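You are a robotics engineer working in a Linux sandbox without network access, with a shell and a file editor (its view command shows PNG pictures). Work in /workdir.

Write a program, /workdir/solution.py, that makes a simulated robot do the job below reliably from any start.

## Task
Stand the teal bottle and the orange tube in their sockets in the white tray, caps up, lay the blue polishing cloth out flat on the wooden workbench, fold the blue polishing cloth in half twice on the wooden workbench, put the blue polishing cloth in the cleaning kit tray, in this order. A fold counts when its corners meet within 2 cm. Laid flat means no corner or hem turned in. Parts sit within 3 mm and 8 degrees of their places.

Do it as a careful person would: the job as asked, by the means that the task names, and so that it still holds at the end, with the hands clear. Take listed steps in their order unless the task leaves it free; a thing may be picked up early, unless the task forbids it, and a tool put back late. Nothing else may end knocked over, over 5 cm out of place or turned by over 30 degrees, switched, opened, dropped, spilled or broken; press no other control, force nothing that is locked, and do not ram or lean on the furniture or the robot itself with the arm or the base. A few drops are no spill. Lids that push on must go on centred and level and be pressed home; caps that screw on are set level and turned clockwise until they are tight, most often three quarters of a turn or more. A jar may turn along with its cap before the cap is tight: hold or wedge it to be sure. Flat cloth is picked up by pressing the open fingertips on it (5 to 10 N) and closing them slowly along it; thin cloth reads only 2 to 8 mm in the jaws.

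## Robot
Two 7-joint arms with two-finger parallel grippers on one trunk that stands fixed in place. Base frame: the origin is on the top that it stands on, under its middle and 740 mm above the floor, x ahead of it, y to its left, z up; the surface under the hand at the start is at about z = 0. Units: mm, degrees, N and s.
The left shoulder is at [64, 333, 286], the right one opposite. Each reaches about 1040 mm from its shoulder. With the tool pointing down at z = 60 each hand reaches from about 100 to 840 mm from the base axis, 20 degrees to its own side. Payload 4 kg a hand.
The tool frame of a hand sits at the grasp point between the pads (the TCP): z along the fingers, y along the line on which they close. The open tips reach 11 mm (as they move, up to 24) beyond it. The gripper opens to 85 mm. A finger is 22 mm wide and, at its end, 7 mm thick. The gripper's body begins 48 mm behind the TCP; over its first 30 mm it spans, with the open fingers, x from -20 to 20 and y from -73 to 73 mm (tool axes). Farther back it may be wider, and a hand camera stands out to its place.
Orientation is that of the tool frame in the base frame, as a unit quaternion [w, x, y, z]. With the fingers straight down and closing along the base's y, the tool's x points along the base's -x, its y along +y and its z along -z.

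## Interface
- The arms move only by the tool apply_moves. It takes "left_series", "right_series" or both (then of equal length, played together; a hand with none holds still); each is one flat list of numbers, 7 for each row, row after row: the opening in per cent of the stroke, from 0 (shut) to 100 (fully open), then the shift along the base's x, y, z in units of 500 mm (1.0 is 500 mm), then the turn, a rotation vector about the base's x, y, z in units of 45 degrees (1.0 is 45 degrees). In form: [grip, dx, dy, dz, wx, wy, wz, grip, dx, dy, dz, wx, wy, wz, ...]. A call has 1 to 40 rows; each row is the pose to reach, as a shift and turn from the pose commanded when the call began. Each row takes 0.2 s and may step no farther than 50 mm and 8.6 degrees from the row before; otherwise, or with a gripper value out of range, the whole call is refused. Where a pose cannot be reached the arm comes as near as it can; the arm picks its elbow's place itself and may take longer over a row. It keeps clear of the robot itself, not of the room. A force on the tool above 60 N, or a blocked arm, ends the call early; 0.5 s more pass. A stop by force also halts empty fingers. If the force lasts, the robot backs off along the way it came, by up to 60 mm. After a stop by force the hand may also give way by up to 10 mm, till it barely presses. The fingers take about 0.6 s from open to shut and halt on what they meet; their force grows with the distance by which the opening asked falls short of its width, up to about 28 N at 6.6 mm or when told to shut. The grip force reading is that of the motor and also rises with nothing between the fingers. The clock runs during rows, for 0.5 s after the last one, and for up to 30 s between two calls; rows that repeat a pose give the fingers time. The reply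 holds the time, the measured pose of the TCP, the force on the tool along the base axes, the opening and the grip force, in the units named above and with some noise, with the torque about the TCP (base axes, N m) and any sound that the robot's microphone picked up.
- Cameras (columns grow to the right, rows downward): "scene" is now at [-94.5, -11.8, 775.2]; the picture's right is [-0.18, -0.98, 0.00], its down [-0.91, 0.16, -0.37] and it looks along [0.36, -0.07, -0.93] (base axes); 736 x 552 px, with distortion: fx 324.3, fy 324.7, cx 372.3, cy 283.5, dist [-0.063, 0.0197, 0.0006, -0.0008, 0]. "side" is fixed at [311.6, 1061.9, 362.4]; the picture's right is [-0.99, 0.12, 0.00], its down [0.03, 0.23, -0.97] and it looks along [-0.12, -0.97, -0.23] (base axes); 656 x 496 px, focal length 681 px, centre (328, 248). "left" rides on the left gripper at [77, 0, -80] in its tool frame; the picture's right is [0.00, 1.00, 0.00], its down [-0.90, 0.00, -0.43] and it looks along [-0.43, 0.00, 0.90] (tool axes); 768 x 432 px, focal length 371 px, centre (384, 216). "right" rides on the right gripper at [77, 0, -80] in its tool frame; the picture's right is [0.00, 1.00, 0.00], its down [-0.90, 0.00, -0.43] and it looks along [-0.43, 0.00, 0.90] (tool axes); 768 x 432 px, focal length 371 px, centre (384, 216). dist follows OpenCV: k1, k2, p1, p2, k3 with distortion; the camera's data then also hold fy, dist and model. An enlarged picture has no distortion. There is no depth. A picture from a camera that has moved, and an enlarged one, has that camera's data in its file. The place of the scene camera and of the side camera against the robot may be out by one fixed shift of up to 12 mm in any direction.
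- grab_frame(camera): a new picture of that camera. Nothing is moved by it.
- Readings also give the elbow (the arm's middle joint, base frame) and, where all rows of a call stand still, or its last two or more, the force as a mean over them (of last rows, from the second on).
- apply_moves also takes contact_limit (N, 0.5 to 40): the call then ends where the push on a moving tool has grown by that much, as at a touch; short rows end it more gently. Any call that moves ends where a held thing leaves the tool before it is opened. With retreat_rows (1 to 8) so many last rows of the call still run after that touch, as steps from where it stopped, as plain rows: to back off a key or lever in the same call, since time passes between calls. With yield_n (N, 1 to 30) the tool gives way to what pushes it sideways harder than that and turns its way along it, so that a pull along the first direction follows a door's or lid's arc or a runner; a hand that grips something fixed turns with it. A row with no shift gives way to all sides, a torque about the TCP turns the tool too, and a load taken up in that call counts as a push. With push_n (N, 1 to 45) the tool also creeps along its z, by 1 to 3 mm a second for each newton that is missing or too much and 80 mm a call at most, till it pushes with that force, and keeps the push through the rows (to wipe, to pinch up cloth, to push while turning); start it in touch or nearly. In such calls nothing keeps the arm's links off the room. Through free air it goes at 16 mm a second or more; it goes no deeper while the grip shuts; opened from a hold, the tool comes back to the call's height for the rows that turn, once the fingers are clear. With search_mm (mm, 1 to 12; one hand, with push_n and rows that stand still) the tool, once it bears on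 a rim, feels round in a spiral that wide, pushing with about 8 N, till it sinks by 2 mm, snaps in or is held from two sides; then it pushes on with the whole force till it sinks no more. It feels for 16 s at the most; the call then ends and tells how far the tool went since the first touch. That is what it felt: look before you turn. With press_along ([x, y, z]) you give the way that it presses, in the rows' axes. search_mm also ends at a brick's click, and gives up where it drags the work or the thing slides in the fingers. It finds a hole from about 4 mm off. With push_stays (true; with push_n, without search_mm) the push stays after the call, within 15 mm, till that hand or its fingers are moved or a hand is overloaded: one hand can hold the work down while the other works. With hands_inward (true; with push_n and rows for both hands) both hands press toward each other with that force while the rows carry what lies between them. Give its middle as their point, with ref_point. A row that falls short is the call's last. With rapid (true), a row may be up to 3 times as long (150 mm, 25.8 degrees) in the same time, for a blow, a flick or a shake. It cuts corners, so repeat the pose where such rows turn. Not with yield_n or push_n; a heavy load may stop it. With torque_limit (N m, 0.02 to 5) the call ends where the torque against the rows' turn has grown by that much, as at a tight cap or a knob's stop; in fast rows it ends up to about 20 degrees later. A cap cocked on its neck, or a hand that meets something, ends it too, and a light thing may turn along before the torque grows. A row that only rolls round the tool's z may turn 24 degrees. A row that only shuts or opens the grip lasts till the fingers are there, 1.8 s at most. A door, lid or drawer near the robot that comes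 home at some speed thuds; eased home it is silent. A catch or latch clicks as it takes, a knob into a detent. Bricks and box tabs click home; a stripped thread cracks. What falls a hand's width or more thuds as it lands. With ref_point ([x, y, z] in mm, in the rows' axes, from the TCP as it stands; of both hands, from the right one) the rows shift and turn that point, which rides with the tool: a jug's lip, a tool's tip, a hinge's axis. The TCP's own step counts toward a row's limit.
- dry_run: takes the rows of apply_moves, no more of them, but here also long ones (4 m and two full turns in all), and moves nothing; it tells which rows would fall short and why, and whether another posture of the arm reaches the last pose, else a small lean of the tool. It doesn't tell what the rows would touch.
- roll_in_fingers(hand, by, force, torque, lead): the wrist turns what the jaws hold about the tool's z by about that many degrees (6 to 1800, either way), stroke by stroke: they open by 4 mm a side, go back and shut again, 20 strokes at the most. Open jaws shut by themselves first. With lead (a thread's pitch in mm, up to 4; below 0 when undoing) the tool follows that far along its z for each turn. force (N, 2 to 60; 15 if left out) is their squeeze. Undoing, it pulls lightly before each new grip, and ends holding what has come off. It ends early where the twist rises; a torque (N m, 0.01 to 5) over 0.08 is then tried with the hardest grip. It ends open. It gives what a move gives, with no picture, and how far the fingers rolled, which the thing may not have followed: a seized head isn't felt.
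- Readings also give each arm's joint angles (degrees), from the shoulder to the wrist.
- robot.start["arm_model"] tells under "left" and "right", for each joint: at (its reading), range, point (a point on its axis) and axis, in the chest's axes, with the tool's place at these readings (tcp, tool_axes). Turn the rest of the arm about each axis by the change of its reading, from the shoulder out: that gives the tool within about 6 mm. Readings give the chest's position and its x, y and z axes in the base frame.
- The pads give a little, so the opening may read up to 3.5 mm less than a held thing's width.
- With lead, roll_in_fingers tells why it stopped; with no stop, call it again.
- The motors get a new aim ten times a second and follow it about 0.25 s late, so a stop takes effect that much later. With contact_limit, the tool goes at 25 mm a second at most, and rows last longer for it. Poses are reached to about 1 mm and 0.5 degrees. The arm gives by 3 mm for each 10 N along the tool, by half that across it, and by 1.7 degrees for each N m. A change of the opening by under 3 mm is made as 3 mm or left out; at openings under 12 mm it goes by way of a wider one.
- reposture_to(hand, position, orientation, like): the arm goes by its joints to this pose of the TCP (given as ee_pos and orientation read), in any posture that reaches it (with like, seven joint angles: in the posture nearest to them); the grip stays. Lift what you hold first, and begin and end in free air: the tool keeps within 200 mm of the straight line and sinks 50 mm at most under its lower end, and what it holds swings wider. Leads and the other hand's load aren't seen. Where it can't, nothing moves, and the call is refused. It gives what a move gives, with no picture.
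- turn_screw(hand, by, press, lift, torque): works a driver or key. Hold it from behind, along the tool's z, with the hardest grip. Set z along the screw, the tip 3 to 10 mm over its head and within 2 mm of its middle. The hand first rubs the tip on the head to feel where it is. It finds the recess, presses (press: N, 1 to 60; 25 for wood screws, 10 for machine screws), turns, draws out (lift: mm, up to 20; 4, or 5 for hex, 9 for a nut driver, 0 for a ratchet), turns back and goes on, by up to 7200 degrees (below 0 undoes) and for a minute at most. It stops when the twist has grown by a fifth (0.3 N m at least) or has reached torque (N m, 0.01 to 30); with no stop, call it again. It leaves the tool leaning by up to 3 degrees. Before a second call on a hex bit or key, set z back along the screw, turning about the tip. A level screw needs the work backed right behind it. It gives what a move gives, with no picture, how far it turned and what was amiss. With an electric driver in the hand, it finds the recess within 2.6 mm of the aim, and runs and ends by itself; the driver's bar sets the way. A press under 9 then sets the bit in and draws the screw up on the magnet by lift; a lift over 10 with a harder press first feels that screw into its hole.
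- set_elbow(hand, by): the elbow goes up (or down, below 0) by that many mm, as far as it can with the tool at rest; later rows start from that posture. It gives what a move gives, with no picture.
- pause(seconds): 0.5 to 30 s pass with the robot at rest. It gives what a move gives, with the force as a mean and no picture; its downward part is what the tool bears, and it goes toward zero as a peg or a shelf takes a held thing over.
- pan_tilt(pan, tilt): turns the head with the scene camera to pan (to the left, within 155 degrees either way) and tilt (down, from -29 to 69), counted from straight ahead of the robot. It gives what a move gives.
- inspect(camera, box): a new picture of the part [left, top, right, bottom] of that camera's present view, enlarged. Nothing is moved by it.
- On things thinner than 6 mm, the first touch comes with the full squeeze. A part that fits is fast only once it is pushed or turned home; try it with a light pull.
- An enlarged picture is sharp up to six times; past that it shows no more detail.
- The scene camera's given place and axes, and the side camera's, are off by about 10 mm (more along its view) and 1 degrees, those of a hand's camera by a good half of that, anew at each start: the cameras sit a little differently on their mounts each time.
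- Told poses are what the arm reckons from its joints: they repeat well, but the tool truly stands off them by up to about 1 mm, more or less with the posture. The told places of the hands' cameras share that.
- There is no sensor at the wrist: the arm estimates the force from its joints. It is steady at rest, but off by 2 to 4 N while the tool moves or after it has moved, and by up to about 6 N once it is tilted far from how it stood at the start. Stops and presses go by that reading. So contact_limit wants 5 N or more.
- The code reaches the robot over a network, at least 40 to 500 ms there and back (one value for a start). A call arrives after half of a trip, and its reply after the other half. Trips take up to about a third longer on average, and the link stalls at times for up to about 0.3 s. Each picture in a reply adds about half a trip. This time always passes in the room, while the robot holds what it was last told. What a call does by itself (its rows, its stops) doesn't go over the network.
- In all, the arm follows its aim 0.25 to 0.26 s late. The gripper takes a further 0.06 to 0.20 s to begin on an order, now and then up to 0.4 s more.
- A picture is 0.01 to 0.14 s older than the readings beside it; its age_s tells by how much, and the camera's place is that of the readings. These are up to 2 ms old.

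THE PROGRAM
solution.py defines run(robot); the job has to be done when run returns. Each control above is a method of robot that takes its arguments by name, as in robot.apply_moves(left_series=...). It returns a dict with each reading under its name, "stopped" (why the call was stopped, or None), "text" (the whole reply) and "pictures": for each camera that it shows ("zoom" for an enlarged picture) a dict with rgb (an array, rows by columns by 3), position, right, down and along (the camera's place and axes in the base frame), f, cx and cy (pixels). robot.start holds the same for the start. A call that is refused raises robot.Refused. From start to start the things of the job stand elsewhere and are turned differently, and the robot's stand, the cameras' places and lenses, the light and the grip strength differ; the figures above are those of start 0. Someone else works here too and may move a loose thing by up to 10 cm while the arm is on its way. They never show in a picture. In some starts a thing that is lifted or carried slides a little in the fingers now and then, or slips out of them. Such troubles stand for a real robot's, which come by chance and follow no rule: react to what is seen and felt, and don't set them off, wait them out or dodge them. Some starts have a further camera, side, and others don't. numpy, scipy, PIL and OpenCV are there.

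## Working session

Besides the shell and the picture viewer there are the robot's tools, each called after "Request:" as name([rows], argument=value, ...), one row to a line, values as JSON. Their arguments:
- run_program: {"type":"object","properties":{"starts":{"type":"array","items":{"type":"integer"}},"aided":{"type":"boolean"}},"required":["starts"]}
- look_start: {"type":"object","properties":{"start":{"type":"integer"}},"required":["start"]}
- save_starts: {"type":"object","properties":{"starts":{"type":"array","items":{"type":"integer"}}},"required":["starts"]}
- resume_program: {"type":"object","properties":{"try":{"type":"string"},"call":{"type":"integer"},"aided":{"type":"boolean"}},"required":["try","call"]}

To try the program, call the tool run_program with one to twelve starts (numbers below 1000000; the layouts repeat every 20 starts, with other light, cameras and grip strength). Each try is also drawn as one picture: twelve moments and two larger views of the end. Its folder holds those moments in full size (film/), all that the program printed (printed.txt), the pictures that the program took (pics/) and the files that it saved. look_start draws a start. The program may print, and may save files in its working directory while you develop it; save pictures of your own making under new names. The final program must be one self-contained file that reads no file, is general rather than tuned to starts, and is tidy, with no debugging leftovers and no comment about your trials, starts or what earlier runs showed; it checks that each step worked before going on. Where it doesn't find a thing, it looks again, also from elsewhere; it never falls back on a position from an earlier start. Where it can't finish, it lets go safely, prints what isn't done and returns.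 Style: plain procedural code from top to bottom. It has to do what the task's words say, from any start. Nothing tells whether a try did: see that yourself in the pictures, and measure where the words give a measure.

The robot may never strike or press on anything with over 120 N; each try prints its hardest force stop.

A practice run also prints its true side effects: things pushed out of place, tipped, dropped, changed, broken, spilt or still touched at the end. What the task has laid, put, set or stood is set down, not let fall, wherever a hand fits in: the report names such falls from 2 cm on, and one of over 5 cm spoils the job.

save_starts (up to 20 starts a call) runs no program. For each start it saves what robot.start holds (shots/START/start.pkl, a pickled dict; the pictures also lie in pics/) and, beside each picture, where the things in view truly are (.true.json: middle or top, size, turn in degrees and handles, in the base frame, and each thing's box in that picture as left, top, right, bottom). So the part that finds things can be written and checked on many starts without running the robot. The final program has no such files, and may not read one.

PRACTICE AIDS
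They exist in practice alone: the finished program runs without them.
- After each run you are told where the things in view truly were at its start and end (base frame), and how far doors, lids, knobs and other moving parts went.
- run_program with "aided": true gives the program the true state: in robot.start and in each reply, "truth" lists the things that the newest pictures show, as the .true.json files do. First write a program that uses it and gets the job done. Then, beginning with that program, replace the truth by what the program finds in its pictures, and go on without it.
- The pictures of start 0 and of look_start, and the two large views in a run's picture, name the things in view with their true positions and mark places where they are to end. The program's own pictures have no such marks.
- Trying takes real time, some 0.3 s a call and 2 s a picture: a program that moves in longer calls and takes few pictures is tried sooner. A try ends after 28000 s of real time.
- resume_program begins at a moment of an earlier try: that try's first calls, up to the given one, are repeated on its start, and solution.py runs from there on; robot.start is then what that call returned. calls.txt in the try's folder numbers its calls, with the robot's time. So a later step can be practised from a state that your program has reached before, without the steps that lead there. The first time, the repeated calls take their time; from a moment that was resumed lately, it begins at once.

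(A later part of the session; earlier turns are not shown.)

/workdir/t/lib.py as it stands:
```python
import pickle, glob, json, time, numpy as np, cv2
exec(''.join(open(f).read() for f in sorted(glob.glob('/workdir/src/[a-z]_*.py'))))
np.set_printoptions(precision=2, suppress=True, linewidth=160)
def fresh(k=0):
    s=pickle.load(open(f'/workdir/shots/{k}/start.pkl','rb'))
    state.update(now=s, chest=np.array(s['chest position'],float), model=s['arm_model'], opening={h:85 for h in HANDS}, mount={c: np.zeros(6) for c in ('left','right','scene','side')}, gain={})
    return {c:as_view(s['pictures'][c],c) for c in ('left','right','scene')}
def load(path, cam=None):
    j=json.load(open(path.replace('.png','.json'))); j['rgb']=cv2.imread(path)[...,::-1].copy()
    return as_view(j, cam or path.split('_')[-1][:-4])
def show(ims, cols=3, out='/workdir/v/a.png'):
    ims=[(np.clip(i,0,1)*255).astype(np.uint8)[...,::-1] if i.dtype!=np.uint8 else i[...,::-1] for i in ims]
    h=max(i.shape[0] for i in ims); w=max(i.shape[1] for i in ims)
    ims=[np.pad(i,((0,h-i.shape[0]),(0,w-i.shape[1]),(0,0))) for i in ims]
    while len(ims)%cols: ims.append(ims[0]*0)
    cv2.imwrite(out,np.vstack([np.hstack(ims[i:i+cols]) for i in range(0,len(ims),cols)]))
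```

```bash
cd /workdir; cat t/h13.py; cat t/b15.py
```

```text
def overview(c, name):
    p, r = viewpoint(at(np.array(c) + [0, -80], 0), -90, -40, 440)
    travel({'right': [leg('right', p, r, 85)], 'left': [leg('left', [330, 350, 180], attitude(20), 85)]})
    o = see_cloth(look('right')); Q = quadrilateral(o); C = state['true']
    if 'shift' not in state: state['shift'] = (C[0, :2] + C[1, :2] - Q[1] - Q[2]) / 2
    return Q + state['shift']


def I(v): return ' '.join('%d' % x for x in np.round(np.ravel(v)))


def report(name, way, hands=(), hang=False):
    C = state['true']; a = UP if hang else at(way, 0); s = np.cross(UP, at(way, 0))
    g = [gap(h) for h in hands]
    if name[-1] == '1': print(name, g, 'along', I([(C[3] - C[0]) @ a, (C[2] - C[1]) @ a]), 'lat', I([(C[3] - C[0]) @ s, (C[2] - C[1]) @ s]), '=', I([np.linalg.norm(C[3] - C[0]), np.linalg.norm(C[2] - C[1])]), 'z', I(C[:, 2]))
    else: print(name, g, 'along', I((C - C.mean(0)) @ a), 'lat', I((C - C.mean(0)) @ s), '=', I(max(np.linalg.norm(p - q) for p in C for q in C)), 'z', I(C[:, 2]))


def grab(P, R, w, push, shut=None):
    shut = shut or {h: 0 for h in P}
    for attempt in range(2):
        travel({h: [tip_leg(h, at(P[h], 60), R[h], w), tip_leg(h, at(P[h], 7 + 11 * abs(R[h][2, 0])), R[h], w)] for h in P})
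        play({h: [(*pose(h), o) for o in [w] * 4 + [w * .7, max(w * .4, shut[h] + 13)] + [shut[h]] * 3] for h in P}, push_n=push)
        if all(gap(h) > 1.3 for h in P): return
        print('missed', [gap(h) for h in P])
        play({h: [(*pose(h), o) for o in (12, w * .6, w + 2)] for h in P}, push_n=5)
        w += 6
    raise Trouble('no grip')


def flat(name):
    overview((430, 20), 'flat'); C = state['true']
    side = heading(C[3] - C[0] + C[2] - C[1])
    print(name, I(C), 'sides', I([np.linalg.norm(C[i] - C[i - 1]) for i in range(4)]), 'shear %.1f' % (heading(C[0] - C[1]) - 90 - side))


def spread(s, w, ze, twist, xe=545, yc=20):
    look('scene'); C = state['true']
    k = twist / 45
    spot = C[2, :2] + (4.95 + 3 * k) * toward(47) + (4.95 + 5 * k) * toward(137)
    grab({'left': C[3, :2] + s * toward(-138), 'right': spot}, {'left': attitude(-48), 'right': attitude(2 - twist)}, w, 8)
    hw = {'left': 150 - (s + w / 2) * 0.707 - 1, 'right': 150 - (s + w / 2) * 0.707 - 1 - 10 * k}
    X = np.array([1., 0]); dx = {'left': 0, 'right': 10 * k}
    R = {'left': attitude(-45), 'right': attitude(45 - twist)}
    if travel({h: [leg(h, at(pose(h)[0], 110)), tip_leg(h, [320, yc + SIDE[h] * hw[h], 200], tipped(R[h], X, 20)), tip_leg(h, [200, yc + SIDE[h] * hw[h], 282], tipped(R[h], X, 38))] for h in HANDS}, speed=150): raise Trouble('slip')
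    travel({h: [tip_leg(h, [x + dx[h], yc + SIDE[h] * hw[h], z], tipped(R[h], X, a)) for x, z, a in ((295, 238, 26), (470, 62, 8), (xe - 20, ze + 2, 0), (xe, ze, 0))] for h in HANDS}, speed=130)
    play({h: [(*pose(h), 40)] for h in HANDS})
    travel({h: [leg(h, at(pose(h)[0], 80))] for h in HANDS})
    flat('flat')


def lay(ends, R, way, path, name, zipper={}):
    total = path[-1][0]
    def L(h, i):
        s, z, a = path[i]
        return tip_leg(h, at(ends[h] + (s - total) * way, z + zipper.get(h, 0) * (1, 1, .4, 0, 0)[i]), tipped(R[h], way, a))
    lift = {h: [tip_leg(h, at(tip_of(h), path[0][1] + 5), R[h]), L(h, 0)] for h in ends}
    if travel(lift, speed=140): raise Trouble('slip')
    if name[0] != ' ':
        look('scene'); report('hang' + name, way, ends, True); look('right')
    travel({h: [L(h, i) for i in range(1, len(path))] for h in ends}, speed=110)


def let_go(R, way, opening):
    play({h: [(*pose(h), opening)] for h in R})
    travel({h: [leg(h, pose(h)[0] - 30 * pose(h)[1][:, 2] + at(8 * way, 0)), leg(h, at(pose(h)[0] + at(25 * way, 0), 110), R[h])] for h in R})


OLD = ((0, 145, 0), (35, 112, 6), (135, 35, 16), (165, 18, 18), (185, 8, 20))
NEW = ((0, 135, 25), (120, 98, 25), (170, 60, 22), (205, 22, 20), (220, 8, 20))


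def dragged(C0, way):
    look('scene'); print('drag', I((state['true'] - C0)[:, :2] @ way))


def fold1(w, push, off, shut):
    C0 = state['true']; C = C0[:, :2]
    side = heading(C[3] - C[0] + C[2] - C[1]); al = heading(C[0] - C[1]) - 90
    u = toward(al + 90); way = toward(al)
    M = (C[0] + C[1]) / 2 + 144.5 * toward(side)
    R = {'left': attitude(al + 90), 'right': attitude(al - 90)}
    P = {h: M + SIDE[h] * 130 * u + off[h == 'right'] * way for h in HANDS}
    grab(P, R, w, push, dict(zip(HANDS, shut))); g = [gap(h) for h in HANDS]
    lay({h: P[h] + way * (state['xf'] - M[0]) for h in HANDS}, R, way, ((0, 132, 18), (110, 98, 18), (160, 58, 15), (192, 24, 15), (207, 7, 15)), ' 1')
    let_go(R, way, 30)
    Q = overview((390, 20), 'fold1'); print(g); report('fold1', way)
    return Q


def nip(spots, push=8):
    """spots: hand -> (corner, inward unit, D, w, R). The inner finger stays put."""
    def row(h, o):
        c, d, D, w, r = spots[h]
        return at(c + (D - o / 2) * d, 0)
    W = {h: spots[h][3] for h in spots}; R = {h: spots[h][4] for h in spots}
    travel({h: [tip_leg(h, row(h, W[h]) + 60 * UP, R[h], W[h]), tip_leg(h, row(h, W[h]) + (7 + 11 * abs(R[h][2, 0])) * UP, R[h], W[h])] for h in spots})
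    base = {h: pose(h) for h in spots}
    F = [1, 1, 1, 1, .8, .6, .4, .24, 0, 0, 0]; G = [1, 1, 1, .8, .6, .4, .24, .04, .04, .04, .04]
    play({h: [(base[h][0] + row(h, g * W[h]) - row(h, W[h]), base[h][1], f * W[h]) for f, g in zip(F, G)] for h in spots}, push_n=push)
    if any(gap(h) < 1.3 for h in spots): raise Trouble('no grip %s' % [gap(h) for h in spots])


def fold2z(Q, end, D, off, zend, short, side=15, zturn=88, push=9):
    C = state['true'][:, :2]
    mov, sta = ([1, 2], [0, 3]) if end == 'R' else ([0, 3], [1, 2])
    way = unit(C[sta].sum(0) - C[mov].sum(0)); n = toward(heading(way * np.sign(way[1])) - 90); al = heading(n)
    k0 = Q[3] if end == 'R' else Q[0]
    R = {'right': attitude(al, 6), 'left': attitude(al + 180, 6)}; w = D + off
    lip = min(C[mov] @ way); inner = max(C[mov] @ n)
    P = {'right': (lip + D - w / 2) * way + (inner + side) * n, 'left': k0 + (D - w / 2) * way - 20 * n}
    lat = np.mean(C[mov] @ n) - P['right'] @ n; apart = (P['left'] - P['right']) @ n
    travel({'left': [leg('left', [470, 200, 150], attitude(150))], 'right': [leg('right', [330, -60, 170], attitude(-20))]})
    C0 = state['true']; grab(P, R, w, push); look('right')
    print(end, 'held', gap('right'), gap('left'), 'apart %d' % apart, 'moved', I((state['true'] - C0)[:, :2] @ way), 'z', I(state['true'][:, 2]))
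    way = np.array([0, np.sign(way[1])]); n = np.array([1., 0]); R = {'right': attitude(0, 6), 'left': attitude(180, 6)}
    S = np.array([350., -120 if end == 'R' else 190])
    def L(h, o, z, a, n=n): return tip_leg(h, at(o + (h == "left") * apart * n, z), tipped(R[h], np.array([0, SIDE[h]]), a))
    t = tip_of('right')[:2]
    if travel({h: [L(h, t + 25 * way, 90, 0), L(h, (t + S) / 2 + 40 * way, 200, 20), L(h, S, 275, 36)] for h in HANDS}, speed=150): raise Trouble('slip')
    look('scene'); C = state['true']; print('hang', I(C[sta[1]] - C[sta[0]]), 'z', I(C[:, 2]))
    if travel({h: [L(h, S + s * way, z, a) for s, z, a in ((95, 232, 28), (190, 135, 14), (222, zturn, 6))] for h in HANDS}, speed=130): raise Trouble('slip')
    look('right'); C = state['true']; T = C[sta, :2].mean(0); print('half', I(C[sta[1]] - C[sta[0]]), 'at', I(T), 'z', I(C[:, 2]))
    E = T + short * way - lat * n; t = tip_of('right')[:2]
    if travel({h: [L(h, t + s * (E - t), z, a) for s, z, a in ((.3, 92, 0), (.65, 72, 0), (.9, zend + 14, 0), (1, zend, 0))] for h in HANDS}, speed=110): raise Trouble('slip')
    look('right'); print('shift', I(state['true'][sta, :2].mean(0) - T)); report('laid2', way)
    play({h: [(*pose(h), 40)] for h in HANDS})
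    travel({h: [leg(h, at(pose(h)[0], 120), R[h])] for h in HANDS})
    travel({'left': [leg('left', [450, 300, 150], attitude(110))]})
    Q = overview((410, 0), 'fold2'); report('fold2', way); state['way2'] = -way
    return Q


def fold1n(w, push, off=0):
    C = state['true'][:, :2]
    side = heading(C[3] - C[0] + C[2] - C[1]); al = heading(C[0] - C[1]) - 90
    u = toward(al + 90); way = -toward(al)
    M = (C[0] + C[1]) / 2 + (144.5 + off) * toward(side)
    R = {'left': attitude(al + 90), 'right': attitude(al - 90)}
    P = {h: M + SIDE[h] * 130 * u for h in HANDS}
    grab(P, R, w, push); g = [gap(h) for h in HANDS]
    lay({h: P[h] + way * (M[0] - state['xf']) for h in HANDS}, R, way, ((0, 132, 18), (110, 98, 18), (160, 58, 15), (192, 24, 15), (207, 7, 15)), ' 1')
    let_go(R, way * .5, 30)
    Q = overview((410, 20), 'fold1'); print(g); report('fold1', -way)
    return Q


def fold2c(Q, D, off, roll, over, tilt=55, zend=21, side=15, push=9):
    C = state['true'][:, :2]; sta, mov = [1, 2], [0, 3]
    way = unit(C[sta].sum(0) - C[mov].sum(0)); n = toward(heading(way) - 90); al = heading(-n)
    R = {'right': attitude(al - 180, 6), 'left': attitude(al, 6)}; w = D + off
    lip = min(C[mov] @ way); inner = max(C[mov] @ n)
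    P = {'right': (lip + D - w / 2) * way + (inner + side) * n, 'left': Q[1] + (D - w / 2) * way - 20 * n}
    lat = np.mean(C[mov] @ n) - P['right'] @ n; apart = (P['left'] - P['right']) @ n
    travel({'right': [leg('right', [470, -60, 170], attitude(-150))], 'left': [leg('left', [340, 260, 150], attitude(10))]})
    C0 = state['true']; grab(P, {h: tipped(R[h], way, -roll) for h in R}, w, push); look('right')
    print('held', gap('right'), gap('left'), 'moved', I((state['true'] - C0)[:, :2] @ way), 'z', I(state['true'][:, 2]))
    drift = (state['true'] - C0)[sta, :2].mean(0)
    def target():
        m = state['true'][sta, :2].mean(0) - lat * n; k = m + apart * n
        return {'right': m, 'left': k + way * ((Q[2] + drift - k) @ way)}
    def L(h, s, z, a): return tip_leg(h, at(P[h] + s * (T[h] - (D - over) * way - P[h]), z), tipped(R[h], way, a * (1 if h == 'right' else min(1, 36 / tilt))))
    T = target()
    if travel({h: [L(h, *k) for k in ((.04, 30, 0), (.2, 68, tilt * .1), (.45, 84, tilt * .45))] for h in P}, speed=130): raise Trouble('slip')
    look('right'); T = target()
    if travel({h: [L(h, *k) for k in ((.7, 72, tilt * .8), (.9, 42, tilt * .93), (1, zend, tilt))] for h in P}, speed=120): raise Trouble('slip')
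    look('right'); report('laid2', way)
    play({h: [(*pose(h), 24)] for h in P})
    travel({h: [leg(h, pose(h)[0] + at(25 * way, 6)), leg(h, pose(h)[0] + at(45 * way, 30)), tip_leg(h, at(T[h] - 50 * way, 65), R[h], 0)] for h in P}, speed=110)
    look('right'); report('free2', way); state['way2'] = way
    return {'right': T['right'] + 2 * n, 'left': T['left'] - 8 * n}, R, way


def sweep(T, R, way, tilt, z, dwell):
    R = {h: tipped(R[h], way, -tilt) for h in R}; s = np.sin(np.radians(tilt))
    def L(h, x, z, o): return tip_leg(h, at(T[h] + x * way, z), R[h], o)
    travel({h: [L(h, -72, 55, 0), L(h, -72, z + 7 * s, 0)] for h in R}, speed=160)
    f = I([force(h)[2] for h in R])
    play({h: [L(h, -72 + o / 2, z + (7 + o / 2) * s, o) for o in np.arange(1, 10) * 80 / 9] for h in R})
    travel({h: [L(h, -32, 50, 80), L(h, -10, 55, 0)] for h in R})
    look('right'); report('open F%s  2' % f, way)
    h = 'right'; R[h] = tipped(R[h], way, tilt + 15)
    travel({h: [L(h, -4, 35, 0), L(h, -4, 2, 0)]}, speed=100); f = force(h)[2]
    call('pause', seconds=dwell); look('right'); report('pressing F%d 2' % f, way)
    travel({h: [L(h, -4, 55, 0)]}); look('right'); report('pressed2', way)


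def to_tray5(Q, kind, pos, D, w, shut, roll, centre):
    C0 = state['true']; S = C0[:, :2].mean(0); way2 = state['way2']
    if max(np.linalg.norm(p - q) for p in C0 for q in C0) > 40: return
    along = unit(Q[0 if kind == 'F' else 2] - Q[3]); lead = toward(heading(along) + (-90 if kind == 'F' else 90))
    lip = max(C0[1:3, :2] @ lead); yaw = heading(lead) - 90
    grab({'right': (lip - D + w / 2) * lead + (S @ along + pos) * along}, {'right': tipped(attitude(yaw), lead, roll)}, w, 10, {'right': shut})
    look('right'); print('held', gap('right')); report('pinch3', way2)
    tail = 155 - D; X = np.array([1., 0]); spin = -90 - yaw; R = attitude(-90); c = centre + [0, (pos - 72) * (1 if kind == 'F' else -1)]
    def L(x, z, a): return tip_leg('right', at(c + x * X, z), tipped(R, X, a))
    t = tip_of('right')[:2]
    if travel({'right': [tip_leg('right', at(t - 25 * lead, 70), attitude(yaw)), tip_leg('right', at(t - 30 * lead, tail + 60), attitude(yaw)), tip_leg('right', at((t + c - 150 * X) / 2, tail + 60), tipped(attitude(yaw + spin / 2), X, 10)), L(-150, tail + 60, 22), L(-150, tail + 20, 25)]}, speed=150): raise Trouble('slip')
    look('right')
    if travel({'right': [L(-65, tail + 12, 25), L(40 - D, tail * .55, 25), L(76 - D, 21, 25)]}, speed=110): raise Trouble('slip')
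    let_go({'right': R}, X * .3, 36)
    view_from(at(centre, 0), -60, -20, 330)
    C = state['true'][:, :2]; c, s = toward(-spin); C = (C - C.mean(0)) @ np.array([[c, s], [-s, c]]) + S
    state['true'] = np.c_[C, state['true'][:, 2]]; report('tray2', way2)


ORDER = [0, 1, 2, 4, 5, 6, 7, 8, 9, 10, 11, 12]
WALL = 660


def run(robot):
    begin(robot)
    i = ORDER.index(which())
    v = (((40, 8, 4, 6), (40, -4, 2, 6), (46, 8, 4, 6))[i % 3], ((4, 3.5, 5), (6, 3, .5))[i // 3 % 2],
         (('F', 55, 46, 54, 0, 5), ('F', 55, 58, 66, 7, 5), ('F', 62, 80, 80, 9, 2), ('H', 55, 50, 58, 0, 5))[i % 4])
    print('V', v)
    try:
        lower_elbows(); state['xf'] = 352
        spread(7, 54, 24, 25)
        Q = fold1n(68, 9)
        T, R, way = fold2c(Q, *v[0])
        sweep(T, R, way, *v[1])
        travel({'left': [leg('left', [330, 250, 150], attitude(20), 85)], 'right': [leg('right', [450, -100, 170], attitude(-140), 85)]})
        Q = overview((410, -10), 'fold2')
        to_tray5(Q, *v[2], np.array([340., -353]))
    except Trouble as e:
        print('TROUBLE', e)
```

```bash
cd /workdir; cat src/a_base.py; cat src/d_cloth.py; cat src/dbg.py; cat mk.sh
```

```text
import numpy as np
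import cv2
from scipy.optimize import least_squares
from scipy.spatial.transform import Rotation

UP = np.array([0.0, 0.0, 1.0])
DOWN = np.diag([-1.0, 1.0, -1.0])
HANDS = ("left", "right")
SIDE = {"left": 1.0, "right": -1.0}
STROKE = 85.0
CEILING = 555.0          # joint centres stay this low, under the wall shelf
WALL = 640.0             # and this near, clear of the wall behind the bench

READY = np.array([-89.0, 65.0, -121.0, 127.0, 52.0, 97.0, 133.0])
CAMERA = np.array([77.0, 0.0, -80.0])

WOOD = np.array([0.667, 0.529, 0.392], np.float32)
COLOURS = {              # hue range, saturation range and least value, once the bench is made WOOD
    "teal": ((150, 198), (0.25, 1), 0.12),
    "orange": ((5, 32), (0.63, 1), 0.3),
    "blue": ((199, 250), (0.12, 1), 0.08),
    "white": ((0, 360), (0, 0.24), 0.42),
    "bright": ((0, 360), (0.27, 1), 0.08),
}

state = {}


class Trouble(Exception):
    """A step that cannot be carried on."""


# ---------------------------------------------------------------- geometry

def unit(v):
    v = np.asarray(v, float)
    return v / max(np.linalg.norm(v), 1e-9)


def turn(vector):
    return Rotation.from_rotvec(np.asarray(vector, float), degrees=True).as_matrix()


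def turn_between(r0, r1):
    return Rotation.from_matrix(r1 @ r0.T).as_rotvec(degrees=True)


def heading(v):
    return np.degrees(np.arctan2(v[1], v[0]))


def toward(angle):
    return np.array([np.cos(np.radians(angle)), np.sin(np.radians(angle))])


def wrap(angle, period=360.0):
    return (angle + period / 2) % period - period / 2


def at(xy, z):
    return np.array([xy[0], xy[1], z], float)


def attitude(yaw, lean=0.0):
    """Fingers down with the camera looking toward yaw; lean swings the tips that way."""
    return turn([0, 0, yaw]) @ turn([0, -lean, 0]) @ DOWN


def tip_reach(gap):
    """How far the fingertips stand beyond the TCP at this opening."""
    return np.sqrt(57.0 ** 2 - (gap / 2 - 6.0) ** 2) - 32.8


# -------------------------------------------------------------------- arms

def call(name, **arguments):
    reply = getattr(state["robot"], name)(**arguments)
    if "left_ee_pos" in reply:
        state["now"] = reply
    return reply


def pose(hand):
    w, x, y, z = state["now"][hand + "_orientation"]
    return np.array(state["now"][hand + "_ee_pos"], float), Rotation.from_quat([x, y, z, w]).as_matrix()


def joints(hand):
    return np.array(state["now"][hand + "_joint angles"], float)


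def gap(hand):
    return state["now"][hand + "_finger_gap"]


def force(hand):
    return np.array(state["now"][hand + "_contact_force"], float)


def forward(hand, q):
    """Tool place, tool axes, joint points and joint axes for these joint angles."""
    model = state["model"][hand]
    r, t = np.eye(3), state["chest"].copy()
    points, axes = [], []
    for p, a, change in zip(np.array(model["point"]), np.array(model["axis"]), np.asarray(q) - model["at"]):
        points.append(r @ p + t)
        axes.append(r @ a)
        step = cv2.Rodrigues(a * np.radians(change))[0]
        t = t + r @ (p - step @ p)
        r = r @ step
    return r @ model["tcp"] + t, r @ np.array(model["tool_axes"]).T, np.array(points), np.array(axes)


def follow(hand, q, goal):
    """The posture in which the arm reaches a nearby pose with the least joint motion."""
    for _ in range(2):
        p, r, points, axes = forward(hand, q)
        error = np.r_[(goal[0] - p) / 1000, cv2.Rodrigues(goal[1] @ r.T)[0].ravel()]
        jacobian = np.vstack([np.cross(axes, p - points).T / 1000, axes.T])
        q = q + np.degrees(jacobian.T @ np.linalg.solve(jacobian @ jacobian.T + 1e-5 * np.eye(6), error))
    return q


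def swung(hand, q, rise):
    """The posture after the elbow has gone up by that much with the tool at rest."""
    p, r, points, _ = forward(hand, q)
    goal = points[3, 2] + rise
    for _ in range(12):
        _, _, points, axes = forward(hand, q)
        free = np.linalg.svd(np.vstack([np.cross(axes, p - points).T / 1000, axes.T]))[2][-1]
        slope = forward(hand, q + free)[2][3, 2] - points[3, 2]
        if abs(goal - points[3, 2]) < 3 or abs(slope) < 0.2:
            break
        q = follow(hand, q + free * np.clip((goal - points[3, 2]) / slope, -12, 12), (p, r))
    return q


def room(hand, q):
    """A posture's margin, in about degrees, to joint stops, the shelf, the wall and the bench."""
    limits = np.array(state["model"][hand]["range"])
    points = forward(hand, q)[2]
    margins = [(q - limits[:, 0]).min() - 3, (limits[:, 1] - q).min() - 3, (points[3, 2] - 200) / 4]
    for x, _, z in points[[3, 5]]:
        margins += [max(CEILING - z, 190 - x) / 4, (WALL - x) / 4]
    return min(margins)


def best_elbow(hand, q, poses):
    """The elbow shift after which the arm gets farthest along these poses, and its postures that far."""
    least = min(0.0, room(hand, q) - 1)
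    best = (0, [])
    for rise in (0, -50, 50, -100, 100, -150, 150):
        posture, postures = swung(hand, q, rise), []
        if room(hand, posture) < least:
            continue
        for goal in poses:
            posture = follow(hand, posture, goal)
            if room(hand, posture) < least:
                break
            postures.append(posture)
        if len(postures) > len(best[1]):
            best = (rise, postures)
        if len(postures) == len(poses):
            break
    return best


def end_posture(hand, route):
    """The posture in which the arm would end this route, or None if it has no way along it."""
    q = joints(hand)
    poses = steps({hand: pose(hand)}, {hand: route}, 220.0)[hand]
    while poses:
        postures = best_elbow(hand, q, poses)[1]
        if not postures:
            return None
        q, poses = postures[-1], poses[len(postures):]
    return q


def steps(starts, routes, speed):
    """Cuts the legs (place, axes, opening) of each hand's route into rows of equal count."""
    rows = {hand: [] for hand in routes}
    last = dict(starts)
    for leg in range(len(next(iter(routes.values())))):
        count = 1
        for hand, route in routes.items():
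            (p0, r0), (p1, r1) = last[hand][:2], route[leg][:2]
            count = max(count, np.linalg.norm(p1 - p0) / (speed * 0.2), np.linalg.norm(turn_between(r0, r1)) / 8.0)
        count = int(np.ceil(count))
        for hand, route in routes.items():
            (p0, r0), (p1, r1, opening) = last[hand][:2], route[leg]
            spin = turn_between(r0, r1)
            for share in np.arange(1, count + 1) / count:
                rows[hand].append((p0 + share * (p1 - p0), turn(share * spin) @ r0, opening))
            last[hand] = route[leg]
    return rows


def play(rows, **options):
    """Sends rows of (place, axes, opening in mm) for one or both hands."""
    base = {hand: pose(hand) for hand in rows}
    total = len(next(iter(rows.values())))
    done = 0
    while done < total:
        count = min(40, total - done)
        for hand in rows:
            for i in range(1, count):
                if np.linalg.norm(turn_between(base[hand][1], rows[hand][done + i][1])) > 120:
                    count = i
                    break
        series = {}
        for hand in rows:
            flat = []
            for p, r, opening in rows[hand][done:done + count]:
                flat += [np.clip(100 * opening / STROKE, 0, 100), *((p - base[hand][0]) / 500),
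                         *(turn_between(base[hand][1], r) / 45)]
            series[hand + "_series"] = [float(v) for v in flat]
            base[hand] = rows[hand][done + count - 1][:2]
            state["opening"][hand] = rows[hand][done + count - 1][2]
        reply = call("apply_moves", **series, **options)
        trace(reply, list(rows), {h: rows[h][done + count - 1] for h in rows}) #DBG
        if reply["stopped"]:
            return reply["stopped"]
        done += count
    return None


def leg(hand, p, r=None, opening=None):
    return (np.asarray(p, float), pose(hand)[1] if r is None else r,
            state["opening"][hand] if opening is None else opening)


def travel(routes, speed=220.0, **options):
    """Takes one or both hands along their legs, moving an elbow where it would be in the way."""
    rows = steps({hand: pose(hand) for hand in routes}, routes, speed)
    while any(rows.values()):
        plans = {hand: best_elbow(hand, joints(hand), rows[hand]) for hand in rows}
        count = min(len(postures) for _, postures in plans.values())
        if count == 0:
            raise Trouble("an arm has no way to its next pose")
        for hand, (rise, _) in plans.items():
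            if rise:
                print('  elbow', hand, rise, count, len(rows[hand])) #DBG
                call("set_elbow", hand=hand, by=float(rise))
        stopped = play({hand: rows[hand][:count] for hand in rows}, **options)
        if stopped:
            return stopped
        rows = {hand: rows[hand][count:] for hand in rows}
    return None


def move(hand, p, r=None, opening=None, speed=220.0, **options):
    return travel({hand: [leg(hand, p, r, opening)]}, speed, **options)


def yaw_of(hand):
    """The hand's yaw, counted through whole turns as its wrist has rolled."""
    yaw = heading(pose(hand)[1][:, 1]) - 90
    rolled = SIDE[hand] * (88 - joints(hand)[6])
    return rolled + wrap(yaw - rolled)


def swing(hand, p, yaw, lean, opening=STROKE):
    """Takes a hand to a pose high over the bench, turning it the way that its wrist allows."""
    start, now = pose(hand)[0], yaw_of(hand)
    route = []
    if abs(yaw - now) > 100:
        route.append(leg(hand, at((start + p) / 2, max(start[2], p[2], 170)), attitude((now + yaw) / 2), opening))
    elif np.linalg.norm((p - start)[:2]) > 120 and min(start[2], p[2]) < 170:
        route.append(leg(hand, at((start + p) / 2, 200), attitude((now + yaw) / 2, lean), opening))
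    return travel({hand: route + [leg(hand, p, attitude(yaw, lean), opening)]})


def set_fingers(hand, opening):
    p, r = pose(hand)
    return play({hand: [(p, r, opening)]})


def reposture(hand, q):
    p, r, _, _ = forward(hand, q)
    x, y, z, w = Rotation.from_matrix(r).as_quat()
    reply = call("reposture_to", hand=hand, position=p.tolist(), orientation=[w, x, y, z], like=[float(v) for v in q])
    trace(reply, [hand]) #DBG


def lower_elbows():
    """Draws both hands out from under the shelf and swings the elbows out and down."""
    starts = {hand: pose(hand) for hand in HANDS}

    def wrist_roll(hand, route):
        q = joints(hand)
        for row in steps(starts, {hand: route}, 200.0)[hand]:
            q = follow(hand, q, row)
        return abs(q[6])

    routes = {}
    for hand in HANDS:
        options = [[(np.array([230.0, SIDE[hand] * 520, 200.0]), attitude(SIDE[hand] * yaw), STROKE)]
                   for yaw in (0, 40, 80)]
        routes[hand] = min(options, key=lambda route: wrist_roll(hand, route))
    play(steps(starts, routes, 200.0))
    for hand in HANDS:
        reposture(hand, (joints(hand) + READY) / 2)
        reposture(hand, READY)


# ------------------------------------------------------------------- cloth

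def see_cloth(view):
    """The outline of the cloth on the bench."""
    rgb, cells = overhead(view, view["position"] + 420 * view["axes"][:, 2], 450, 2, 1.0)
    found = patches(morph(coloured(rgb, "blue"), cv2.MORPH_OPEN, 3), 4000)
    if not found:
        return None
    contour = max(cv2.findContours(found[0].astype(np.uint8), cv2.RETR_EXTERNAL, cv2.CHAIN_APPROX_NONE)[0], key=len)
    return cells[contour[:, 0, 1], contour[:, 0, 0]]


def quadrilateral(outline, ahead=0.0):
    """Where the outline's four sides meet: far left, near left, near right and far right, seen toward ahead."""
    middle, axis, _, _ = rectangle(outline)
    first = ahead + wrap(heading(axis) - ahead, 90)
    lines = []
    for angle in first + np.arange(4) * 90:
        out, along = (outline - middle) @ toward(angle), (outline - middle) @ toward(angle + 90)
        side = outline[(out > 0) & (np.abs(along) < 0.75 * along.max())]
        dx, dy, x, y = cv2.fitLine(side.astype(np.float32), cv2.DIST_HUBER, 0, 0.01, 0.01).ravel()
        lines.append((np.array([-dy, dx], float), float(dx * y - dy * x)))
    pairs = [(lines[i], lines[(i + 1) % 4]) for i in range(4)]
    return np.array([np.linalg.lstsq([a[0], b[0]], [a[1], b[1]], rcond=None)[0] for a, b in pairs])


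def tipped(r, way, angle):
    """The attitude with the wrist tipped toward that way."""
    return turn(np.cross(UP, at(way, 0)) * angle) @ r


def tip_leg(hand, tip, r, opening=None):
    """A leg given by the place of the fingertips."""
    opening = state["opening"][hand] if opening is None else opening
    return leg(hand, np.asarray(tip, float) - r[:, 2] * tip_reach(opening), r, opening)


def tip_of(hand):
    p, r = pose(hand)
    return p + r[:, 2] * tip_reach(gap(hand))


def pinch(spots, width, push=6.0, step=10.0):
    """Presses the open fingertips on the cloth and closes them along it."""
    travel({hand: [tip_leg(hand, at(xy, 80), r, width), tip_leg(hand, at(xy, 6 + 11 * abs(r[2, 0])), r, width)]
            for hand, (xy, r) in spots.items()})
    openings = [width] * 4 + list(np.linspace(width, 12, int((width - 12) / step) + 1))[1:] + [0] * 2
    play({hand: [(*pose(hand), opening) for opening in openings] for hand in spots}, push_n=push)




_print = print
_log = open('log.txt', 'w')
def print(*a):
    _print(*a, file=_log, flush=True)
    if a and not str(a[0]).startswith(' '): _print(*a)


def trace(reply, hands, goals={}):
    for h, g in goals.items():
        e = np.linalg.norm(pose(h)[0] - g[0]); a = np.linalg.norm(turn_between(pose(h)[1], g[1]))
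        if (e > 12 or a > 4) and not reply['stopped']: print('  SHORT', h, round(e), round(a), np.round(joints(h)), reply['text'].splitlines()[-1][:200])
    print('  t%.0f' % reply['time'], *['%s p%s g%.1f F%s el%d' % (h[0], np.round(reply[h+'_ee_pos']).astype(int), reply[h+'_finger_gap'], np.round(reply[h+'_contact_force']).astype(int), reply[h+'_elbow'][2]) for h in hands], reply['stopped'] or '', *[k for k in reply if 'leant' in k or 'sound' in k or 'heard' in k or 'short' in k])


def begin(robot):
    s = robot.start
    state.update(robot=robot, now=s, chest=np.array(s['chest position'], float),
                 opening={h: (0.0 if s[h+'_finger_force'] > 5 else s[h+'_finger_gap']) for h in HANDS})
    state['model'] = s.get('arm_model') or ARM_MODEL
    state.update(mount={c: np.zeros(6) for c in ('left', 'right', 'scene', 'side')}, gain={})
    for c, pic in s.get('pictures', {}).items():
        if c in ('left', 'right', 'scene'): as_view(pic, c)


ARM_MODEL = {'left': {'at': [54.74, -13.31, 27.25, 111.75, 6.13, 80.2, 150.78], 'range': [[-175.0, 175.0], [-126.0, 126.0], [-175.0, 175.0], [2.0, 145.0], [-175.0, 175.0], [-117.0, 117.0], [-175.0, 175.0]], 'point': [[60.0, 330.0, -128.3], [64.4, 333.1, 0.0], [41.6, 376.3, 204.8], [10.7, 410.3, 410.2], [187.0, 304.6, 375.3], [278.1, 253.5, 357.2], [277.9, 253.4, 189.8]], 'axis': [[0.0, 0.0, -1.0], [0.8165, 0.5773, 0.0], [-0.1329, 0.1879, 0.9732], [0.4687, 0.8771, -0.1054], [0.8604, -0.4802, -0.1706], [0.4874, 0.8732, -0.0002], [-0.0004, 0.0, -1.0]], 'slides': [False, False, False, False, False, False, False], 'tcp': [277.9, 253.4, 47.7], 'tool_axes': [[-1.0, -0.001, 0.0004], [-0.001, 1.0, 0.0], [-0.0004, 0.0, -1.0]]}, 'right': {'at': [8.71, 26.6, -30.59, 93.29, 14.6, 64.1, 136.92], 'range': [[-175.0, 175.0], [-126.0,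 126.0], [-175.0, 175.0], [2.0, 145.0], [-175.0, 175.0], [-117.0, 117.0], [-175.0, 175.0]], 'point': [[60.0, -330.0, -128.3], [60.8, -335.3, 0.0], [154.9, -327.3, 188.2], [244.3, -308.1, 377.7], [377.6, -175.0, 288.3], [447.1, -109.7, 242.1], [447.0, -109.4, 74.7]], 'axis': [[0.0, 0.0, 1.0], [-0.1515, 0.9885, 0.0], [-0.4425, -0.0678, -0.8942], [-0.5802, 0.782, 0.2278], [-0.6573, -0.6147, 0.436], [-0.6827, 0.7307, 0.001], [0.0, -0.0014, 1.0]], 'slides': [False, False, False, False, False, False, False], 'tcp': [447.0, -109.2, -67.4], 'tool_axes': [[-1.0, 0.0005, 0.0], [0.0005, 1.0, 0.0014], [0.0, 0.0014, -1.0]]}}


STARTS = {(447.1, 277.9): 0, (452.4, 453.1): 1, (459.5, 485.6): 2, (375.7, 451.9): 3, (452.2, 422.3): 4, (450.1, 402.2): 5, (458.1, 466.6): 6, (453.3, 301.3): 7, (455.9, 416.0): 8, (451.4, 491.3): 9, (455.4, 495.7): 10, (449.1, 452.9): 11, (374.7, 456.7): 12, (375.4, 511.6): 13, (373.0, 452.8): 14, (457.7, 450.5): 15, (375.9, 459.7): 16, (361.8, 403.1): 17, (454.5, 472.7): 18, (370.9, 459.3): 19}


def which():
    s = state['robot'].start
    return min(STARTS.items(), key=lambda kv: abs(kv[0][0] - s['right_ee_pos'][0]) + abs(kv[0][1] - s['left_ee_pos'][0]))[1]


_call = call
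def call(name, **arguments):
    reply = _call(name, **arguments)
    if name == 'grab_frame':
        for c in reply.get('truth', []):
            if c['name'] == 'blue polishing cloth':
                state['true'] = np.array(c['own_corners'], float)
                print('  TRUTH', np.round(c['own_corners']).astype(int).tolist(), 'open', c['lies_open'], 'top', c['top_z'])
    return reply
#!/bin/bash
cd /workdir; cat src/[a-z]_*.py src/dbg.py "$1" > solution.py; python3 -c "import ast;ast.parse(open('solution.py').read())"
```

```bash
cd /workdir; cat src/b_sight.py src/c_parts.py; cat t/p2.py; cat t/ov.py last.sh
```

```text
# ----------------------------------------------------------------- cameras

def project(view, points):
    """Pixels of base-frame points in a picture."""
    local = (np.asarray(points, float) - view["position"]) @ view["axes"]
    depth = np.maximum(local[..., 2], 1.0)
    x, y = local[..., 0] / depth, local[..., 1] / depth
    if view.get("dist") is not None:
        k1, k2, p1, p2, k3 = view["dist"]
        s = x * x + y * y
        bend = 1 + k1 * s + k2 * s ** 2 + k3 * s ** 3
        x, y = x * bend + 2 * p1 * x * y + p2 * (s + 2 * x * x), y * bend + p1 * (s + 2 * y * y) + 2 * p2 * x * y
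    return np.stack([view["cx"] - 0.5 + view["f"] * x, view["cy"] - 0.5 + view.get("fy", view["f"]) * y], -1)


def redraw(view, points):
    """The picture's colours at a grid of base-frame points; black where it shows nothing."""
    pixels = project(view, points).astype(np.float32)
    return cv2.remap(view["rgb"], pixels[..., 0], pixels[..., 1], cv2.INTER_LINEAR)


def overhead(view, centre, half, z, step):
    """The picture redrawn on the level plane z, with the base-frame place of each cell."""
    offsets = np.arange(-half, half + step / 2, step)
    cells = np.stack(np.meshgrid(centre[0] + offsets, centre[1] + offsets, indexing="ij"), -1)
    return redraw(view, np.dstack([cells, np.full(cells.shape[:2], float(z))])), cells


def remounted(view, error):
    """The view with its camera shifted and turned on its mount."""
    position, axes = view["told"]
    return dict(view, position=position + axes @ error[:3], axes=axes @ turn(error[3:]))


def as_view(picture, camera):
    """A picture with the colour cast and the known error of the mount taken out."""
    told = (np.array(picture["position"], float), np.array([picture[k] for k in ("right", "down", "along")]).T)
    view = remounted(dict(picture, told=told, rgb=picture["rgb"].astype(np.float32) / 255), state["mount"][camera])
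    if camera not in state["gain"]:
        bench = overhead(view, (400, 0), 300, 0, 4)[0].reshape(-1, 3)
        state["gain"][camera] = WOOD / np.median(bench[(bench[:, 0] > 0.15) & (bench[:, 0] > 1.15 * bench[:, 2])], 0)
    view["rgb"] *= state["gain"][camera]
    return view


def look(camera):
    return as_view(call("grab_frame", camera=camera)["pictures"][camera], camera)


def viewpoint(target, yaw, lean, distance):
    """The hand's pose from which its camera looks at the target."""
    r = attitude(yaw, lean)
    return np.asarray(target, float) - r @ (CAMERA + unit([-0.43, 0, 0.90]) * distance), r


def coloured(rgb, name):
    hue, saturation, value = np.moveaxis(cv2.cvtColor(rgb, cv2.COLOR_RGB2HSV), -1, 0)
    hues, saturations, dimmest = COLOURS[name]
    return ((hue >= hues[0]) & (hue <= hues[1]) & (saturation >= saturations[0])
            & (saturation <= saturations[1]) & (value >= dimmest))


def patches(mask, least):
    """The connected parts of a mask with at least that many cells, largest first."""
    count, labels, stats, _ = cv2.connectedComponentsWithStats(mask.astype(np.uint8))
    order = sorted(range(1, count), key=lambda i: -stats[i, cv2.CC_STAT_AREA])
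    return [labels == i for i in order if stats[i, cv2.CC_STAT_AREA] >= least]


def morph(mask, operation, size):
    kernel = cv2.getStructuringElement(cv2.MORPH_ELLIPSE, (size, size))
    return cv2.morphologyEx(mask.astype(np.uint8), operation, kernel) > 0


def hull(mask):
    return cv2.fillConvexPoly(np.zeros(mask.shape, np.uint8), cv2.convexHull(cv2.findNonZero(mask.astype(np.uint8))), 1) > 0


def rectangle(points):
    """Middle, unit vector of the long side, length and width of the tightest rectangle."""
    corners = cv2.boxPoints(cv2.minAreaRect(np.asarray(points, np.float32))).astype(float)
    long, short = sorted([corners[1] - corners[0], corners[2] - corners[1]], key=np.linalg.norm, reverse=True)
    return corners.mean(0), unit(long), np.linalg.norm(long), np.linalg.norm(short)


def view_from(target, yaw, lean, distance):
    """Takes the right hand to a viewpoint, at a safe height, and looks."""
    p, r = viewpoint(target, yaw, lean, distance)
    swing("right", p, yaw, lean)
    return look("right")


def search(see, first=None):
    """Looks over the bench with the right hand until something is seen."""
    places = [(380, -230), (360, -450), (380, 0), (520, -300), (330, -660), (220, -170), (520, -50)]
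    for place in ([] if first is None else [first]) + places:
        try:
            found = see(view_from(at(place, 0), 0, -10, 350))
        except Trouble:
            continue
        if found is not None:
            return found
    return None


# ------------------------------------------------------------ tray, sockets

def see_tray(view, z=30.0):
    """The white tray's rectangle and the middles of the coloured rings in it, widest first."""
    rgb, cells = overhead(view, view["position"] + 300 * view["axes"][:, 2], 420, z, 1.0)
    for white in patches(coloured(rgb, "white"), 12000):
        inside = hull(white)
        rings = patches(morph(coloured(rgb, "bright") & morph(inside, cv2.MORPH_ERODE, 11), cv2.MORPH_OPEN, 3), 300)
        rings = [cells[hull(ring)] for ring in rings]
        rings = [ring.mean(0) for ring in rings if rectangle(ring)[2] < 75 and rectangle(ring)[3] > 22]
        if len(rings) == 2:
            return rectangle(cells[inside]), rings
    return None


def see_ring(view, guess, reach=14.0):
    """Middle, inner and outer radius of a ring's top, on the plane of the guess, and how plain it is."""
    step, half = 0.25, 50.0
    rgb, _ = overhead(view, guess, half, guess[2], step)
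    shades = cv2.GaussianBlur(np.log(rgb + 0.05), (0, 0), 1.5)
    shades = np.dstack([shades.mean(2), 2 * (shades[..., 0] - shades[..., 1]), 2 * (shades[..., 2] - shades[..., 1])])
    slopes = np.gradient(shades, axis=0), np.gradient(shades, axis=1)
    spokes = toward(np.arange(0, 360, 7.5)).T

    def best(middles, radii):
        points = ((middles[:, None, None] + radii[:, None, None] * spokes + half) / step).astype(np.float32)
        points = points.reshape(len(middles), -1, 2)
        along = [cv2.remap(s, points[..., 1], points[..., 0], cv2.INTER_LINEAR).reshape(len(middles), len(radii), -1, 3)
                 for s in slopes]
        edge = np.sqrt(np.linalg.norm(along[0] * spokes[:, :1] + along[1] * spokes[:, 1:], axis=-1)).mean(-1)
        apart = radii[None, :] - radii[:, None]
        pairs = (edge[:, :, None] + edge[:, None, :]) * ((apart > 3.5) & (apart < 12))
        i, inner, outer = np.unravel_index(pairs.argmax(), pairs.shape)
        return middles[i], radii[inner], radii[outer], pairs.max() / (2 * np.median(edge))

    def grid(extent, pitch):
        line = np.arange(-extent, extent + pitch / 2, pitch)
        return np.stack(np.meshgrid(line, line), -1).reshape(-1, 2)

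    middle, inner, outer, plainness = best(grid(reach, 0.7), np.arange(7.0, 32.0, 0.5))
    close = np.arange(-0.6, 0.61, 0.1)
    middle, inner, outer, _ = best(middle + grid(0.7, 0.07), np.r_[inner + close, outer + close])
    return at(guess[:2] + middle, guess[2]), inner, outer, plainness


def fit_mount(sightings, rings):
    """The camera's error on its mount and the rings' places that best explain all sightings."""
    def misses(x):
        pixels = [project(remounted(view, x[:6]), x[6 + 3 * i:9 + 3 * i]) - pixel for view, i, pixel in sightings]
        return np.r_[np.ravel(pixels), x[:3] / 8, x[3:6] / 1.0]

    fit = least_squares(misses, np.r_[np.zeros(6), np.ravel(rings)], loss="soft_l1")
    return fit.x[:6], fit.x[6:].reshape(-1, 3), np.abs(fit.fun[:-6])


def survey_tray(first=None):
    """Finds the tray and its sockets, and from several views of them the right camera's error."""
    for _ in range(3):
        found = search(see_tray, (360, -420) if first is None else first)
        if found is None:
            break
        rings = [at(ring, 30) for ring in found[1]]
        middle = at(np.mean(rings, 0), 0)
        sightings = []
        for yaw, lean, distance, aside in ((0, -20, 230, 90), (0, -5, 240, -110), (-55, -30, 220, 0), (-115, -5, 240, 40)):
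            view = view_from(middle + at(aside * toward(yaw + 90), 0), yaw, lean, distance)
            for i, guess in enumerate(rings):
                top, _, _, plainness = see_ring(view, guess)
                print('  ring', i, np.round(top, 1), round(plainness, 2)) #DBG
                if plainness > 1.6:
                    sightings.append((view, i, project(view, top)))
        if len(sightings) >= 7:
            error, rings, misses = fit_mount(sightings, rings)
            print('  mount', np.round(error, 2), np.round(rings, 1).tolist(), np.round(misses.max(), 2)) #DBG
            if misses.max() < 2.0:
                state["mount"]["right"] = error
                return list(rings)
        first = middle[:2]
    raise Trouble("the tray's sockets were not found")


# ----------------------------------------------------------- bottle and tube

def see_part(view, colour, radius=12.0):
    """A lying part's foot, the way to its white cap, its radius and the length of its coloured body."""
    rgb, cells = overhead(view, view["position"] + 250 * view["axes"][:, 2], 400, radius, 1.0)
    found = patches(morph(morph(coloured(rgb, colour), cv2.MORPH_OPEN, 3), cv2.MORPH_CLOSE, 7), 350)
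    found = [rectangle(cells[patch]) for patch in found]
    found = [box for box in found if 12 < box[3] < 55 and 1.7 * box[3] < box[2] < 135]
    if not found:
        return None
    middle, axis, _, width = found[0]
    for _ in range(2):
        rgb, cells = overhead(view, middle, 90, width / 2, 0.4)
        body = cells[hull(patches(morph(morph(coloured(rgb, colour), cv2.MORPH_OPEN, 5), cv2.MORPH_CLOSE, 17), 1)[0])]
        middle, axis, length, width = rectangle(body)
    axis = np.linalg.svd(body - body.mean(0), full_matrices=False)[2][0]
    along, across = (cells - middle) @ axis, np.abs((cells - middle) @ [-axis[1], axis[0]])
    white = coloured(rgb, "white")
    caps = []
    for end in (1, -1):
        strip = (end * along > length / 2 + 1) & (end * along < length / 2 + 9)
        caps.append(white[strip & (across < 5)].mean()
                    - white[strip & (across > width / 2 + 3) & (across < width / 2 + 9)].mean())
    if max(caps) < 0.3:
        return None
    axis = axis if caps[0] > caps[1] else -axis
    return dict(foot=middle - axis * length / 2, axis=axis, radius=width / 2, length=length)


def pick_part(colour):
    """Grips the lying part across its body, the camera on the cap's side. Gives how it is held."""
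    part = search(lambda view: see_part(view, colour))
    for _ in range(4):
        if part is None:
            return None
        middle = part["foot"] + part["axis"] * part["length"] / 2
        yaw = wrap(heading(-part["axis"]) + 110) - 110
        seen, part = part, see_part(view_from(at(middle, 0), yaw, -20, 200), colour)
        print('  part', part) #DBG
        if part is not None and np.linalg.norm(part["foot"] - seen["foot"]) < 25 and part["axis"] @ seen["axis"] > 0.9:
            break
    yaw += wrap(heading(-part["axis"]) - yaw)
    radius, height = part["radius"], max(40.0, 0.62 * part["length"])
    spot = at(part["foot"] + height * part["axis"], radius)
    lean = float(np.clip((WALL - 25 - spot[0]) / 5.4, 3, 20)) if part["axis"][0] > 0.5 else 20.0
    r = attitude(yaw, lean)
    beyond = tip_reach(2 * radius) - (radius - 1.5 - 11 * np.sin(np.radians(lean))) / np.cos(np.radians(lean))
    grasp = spot - beyond * r[:, 2]
    opening = 2 * radius + 26
    move("right", grasp + UP * (2 * radius + 12), r, opening)
    if move("right", grasp, r, opening, contact_limit=10):
        move("right", grasp + UP * 80)
        return None
    set_fingers("right", 0)
    if abs(gap("right") - 2 * radius + 1) > 4.5:
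        set_fingers("right", opening)
        move("right", grasp + UP * 80)
        return None
    look("right") #DBG
    return dict(spot=spot, yaw=yaw, lean=lean, beyond=beyond, height=height, radius=radius)


def upright_pose(held, foot, yaw):
    """The hand's pose that stands the held part with its foot at that place."""
    r = attitude(yaw, held["lean"] - 90)
    return foot + UP * held["height"] - held["beyond"] * r[:, 2], r


def seat_part(held, socket):
    """Carries the held part over its socket, turns it upright and lowers it in. True if it went in."""
    move("right", pose("right")[0] + UP * 110)
    for yaw in (-105, -90, -120, -75):
        route = [leg("right", at(held["spot"] + (socket - held["spot"]) * min(1, 1.5 * share), 190),
                     attitude(held["yaw"] + (yaw - held["yaw"]) * share, held["lean"] - 90 * share ** 2))
                 for share in (1 / 3, 2 / 3, 1)] + [leg("right", *upright_pose(held, socket + UP * 15, yaw))]
        if end_posture("right", route) is not None:
            break
    travel({"right": route})
    look("right") #DBG
    seated = upright_pose(held, at(socket, 4), yaw)
    move("right", seated[0], seated[1], contact_limit=6)
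    if pose("right")[0][2] > seated[0][2] + 6:
        play({"right": [(*pose("right"), 0)] * 2}, push_n=10, search_mm=6, press_along=[0, 0, -1])
        print(state['now']['text'][-500:]) #DBG
    print('  left', np.round(pose("right")[0] - seated[0], 1)) #DBG
    look("right") #DBG
    if pose("right")[0][2] > seated[0][2] + 13:
        return False
    set_fingers("right", 2 * held["radius"] + 18)
    p, r = pose("right")
    back = p - 45 * r[:, 2] + UP * 10
    travel({"right": [leg("right", back), leg("right", at(back, 190)), leg("right", at(socket, 210), attitude(yaw + 20, -20), STROKE)]})
    return True




def run(robot):
    begin(robot)
    if robot.start['time'] < 1: lower_elbows()
    rings = survey_tray()
    for colour, ring in (('orange', rings[1]), ('teal', rings[0])):
        held = pick_part(colour)
        print(held)
        if not held: continue
        if not seat_part(held, ring): return
    view_from(at(np.mean(rings, 0), 0), -40, -10, 300)
# ov.py run [half]: overhead crops of all overview pictures (camera high), one row a start
import sys
exec(open('/workdir/t/lib.py').read())
run=sys.argv[1]; half=int(sys.argv[2]) if len(sys.argv)>2 else 190; px=int(sys.argv[3]) if len(sys.argv)>3 else 300
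rows=[]
for d in sorted(glob.glob(f'/workdir/runs/{run}_*'),key=lambda d:int(d.split('start')[-1])):
    k=int(d.split('start')[-1]); F=sorted(glob.glob(d+'/pics/*_right.png')); ims=[]
    fresh(0); state['gain']={}; load(F[0])
    for f in F:
        if '000_' in f: continue
        v=load(f)
        if v['position'][2]<300 or v['axes'][2,2]>-0.92: continue
        rgb,c=overhead(v,(400,-100),500,1,2); P=patches(coloured(rgb,'blue'),2000)
        if not P: continue
        m=rectangle(c[P[0]])[0]
        im=overhead(v,m,half,1,2*half/px)[0][::-1,::-1].copy(); cv2.putText(im,f'{k} {f[-13:-10]}',(4,16),0,.55,(1,1,0),2); ims.append(im)
    if ims: rows.append(ims)
n=max(map(len,rows)); flat=[i for r in rows for i in r+[r[0]*0]*(n-len(r))]
show(flat,n*max(1,1900//(n*px)))
#!/bin/bash
# last.sh cols width n [pattern]
cd /workdir; R=$(ls -d runs/* | tail -1); python3 mont.py v/a.png $1 $2 $(ls $R/pics/*.png | grep -v 000_ | grep -E "${4:-.}" | tail -$3); date +%T
```

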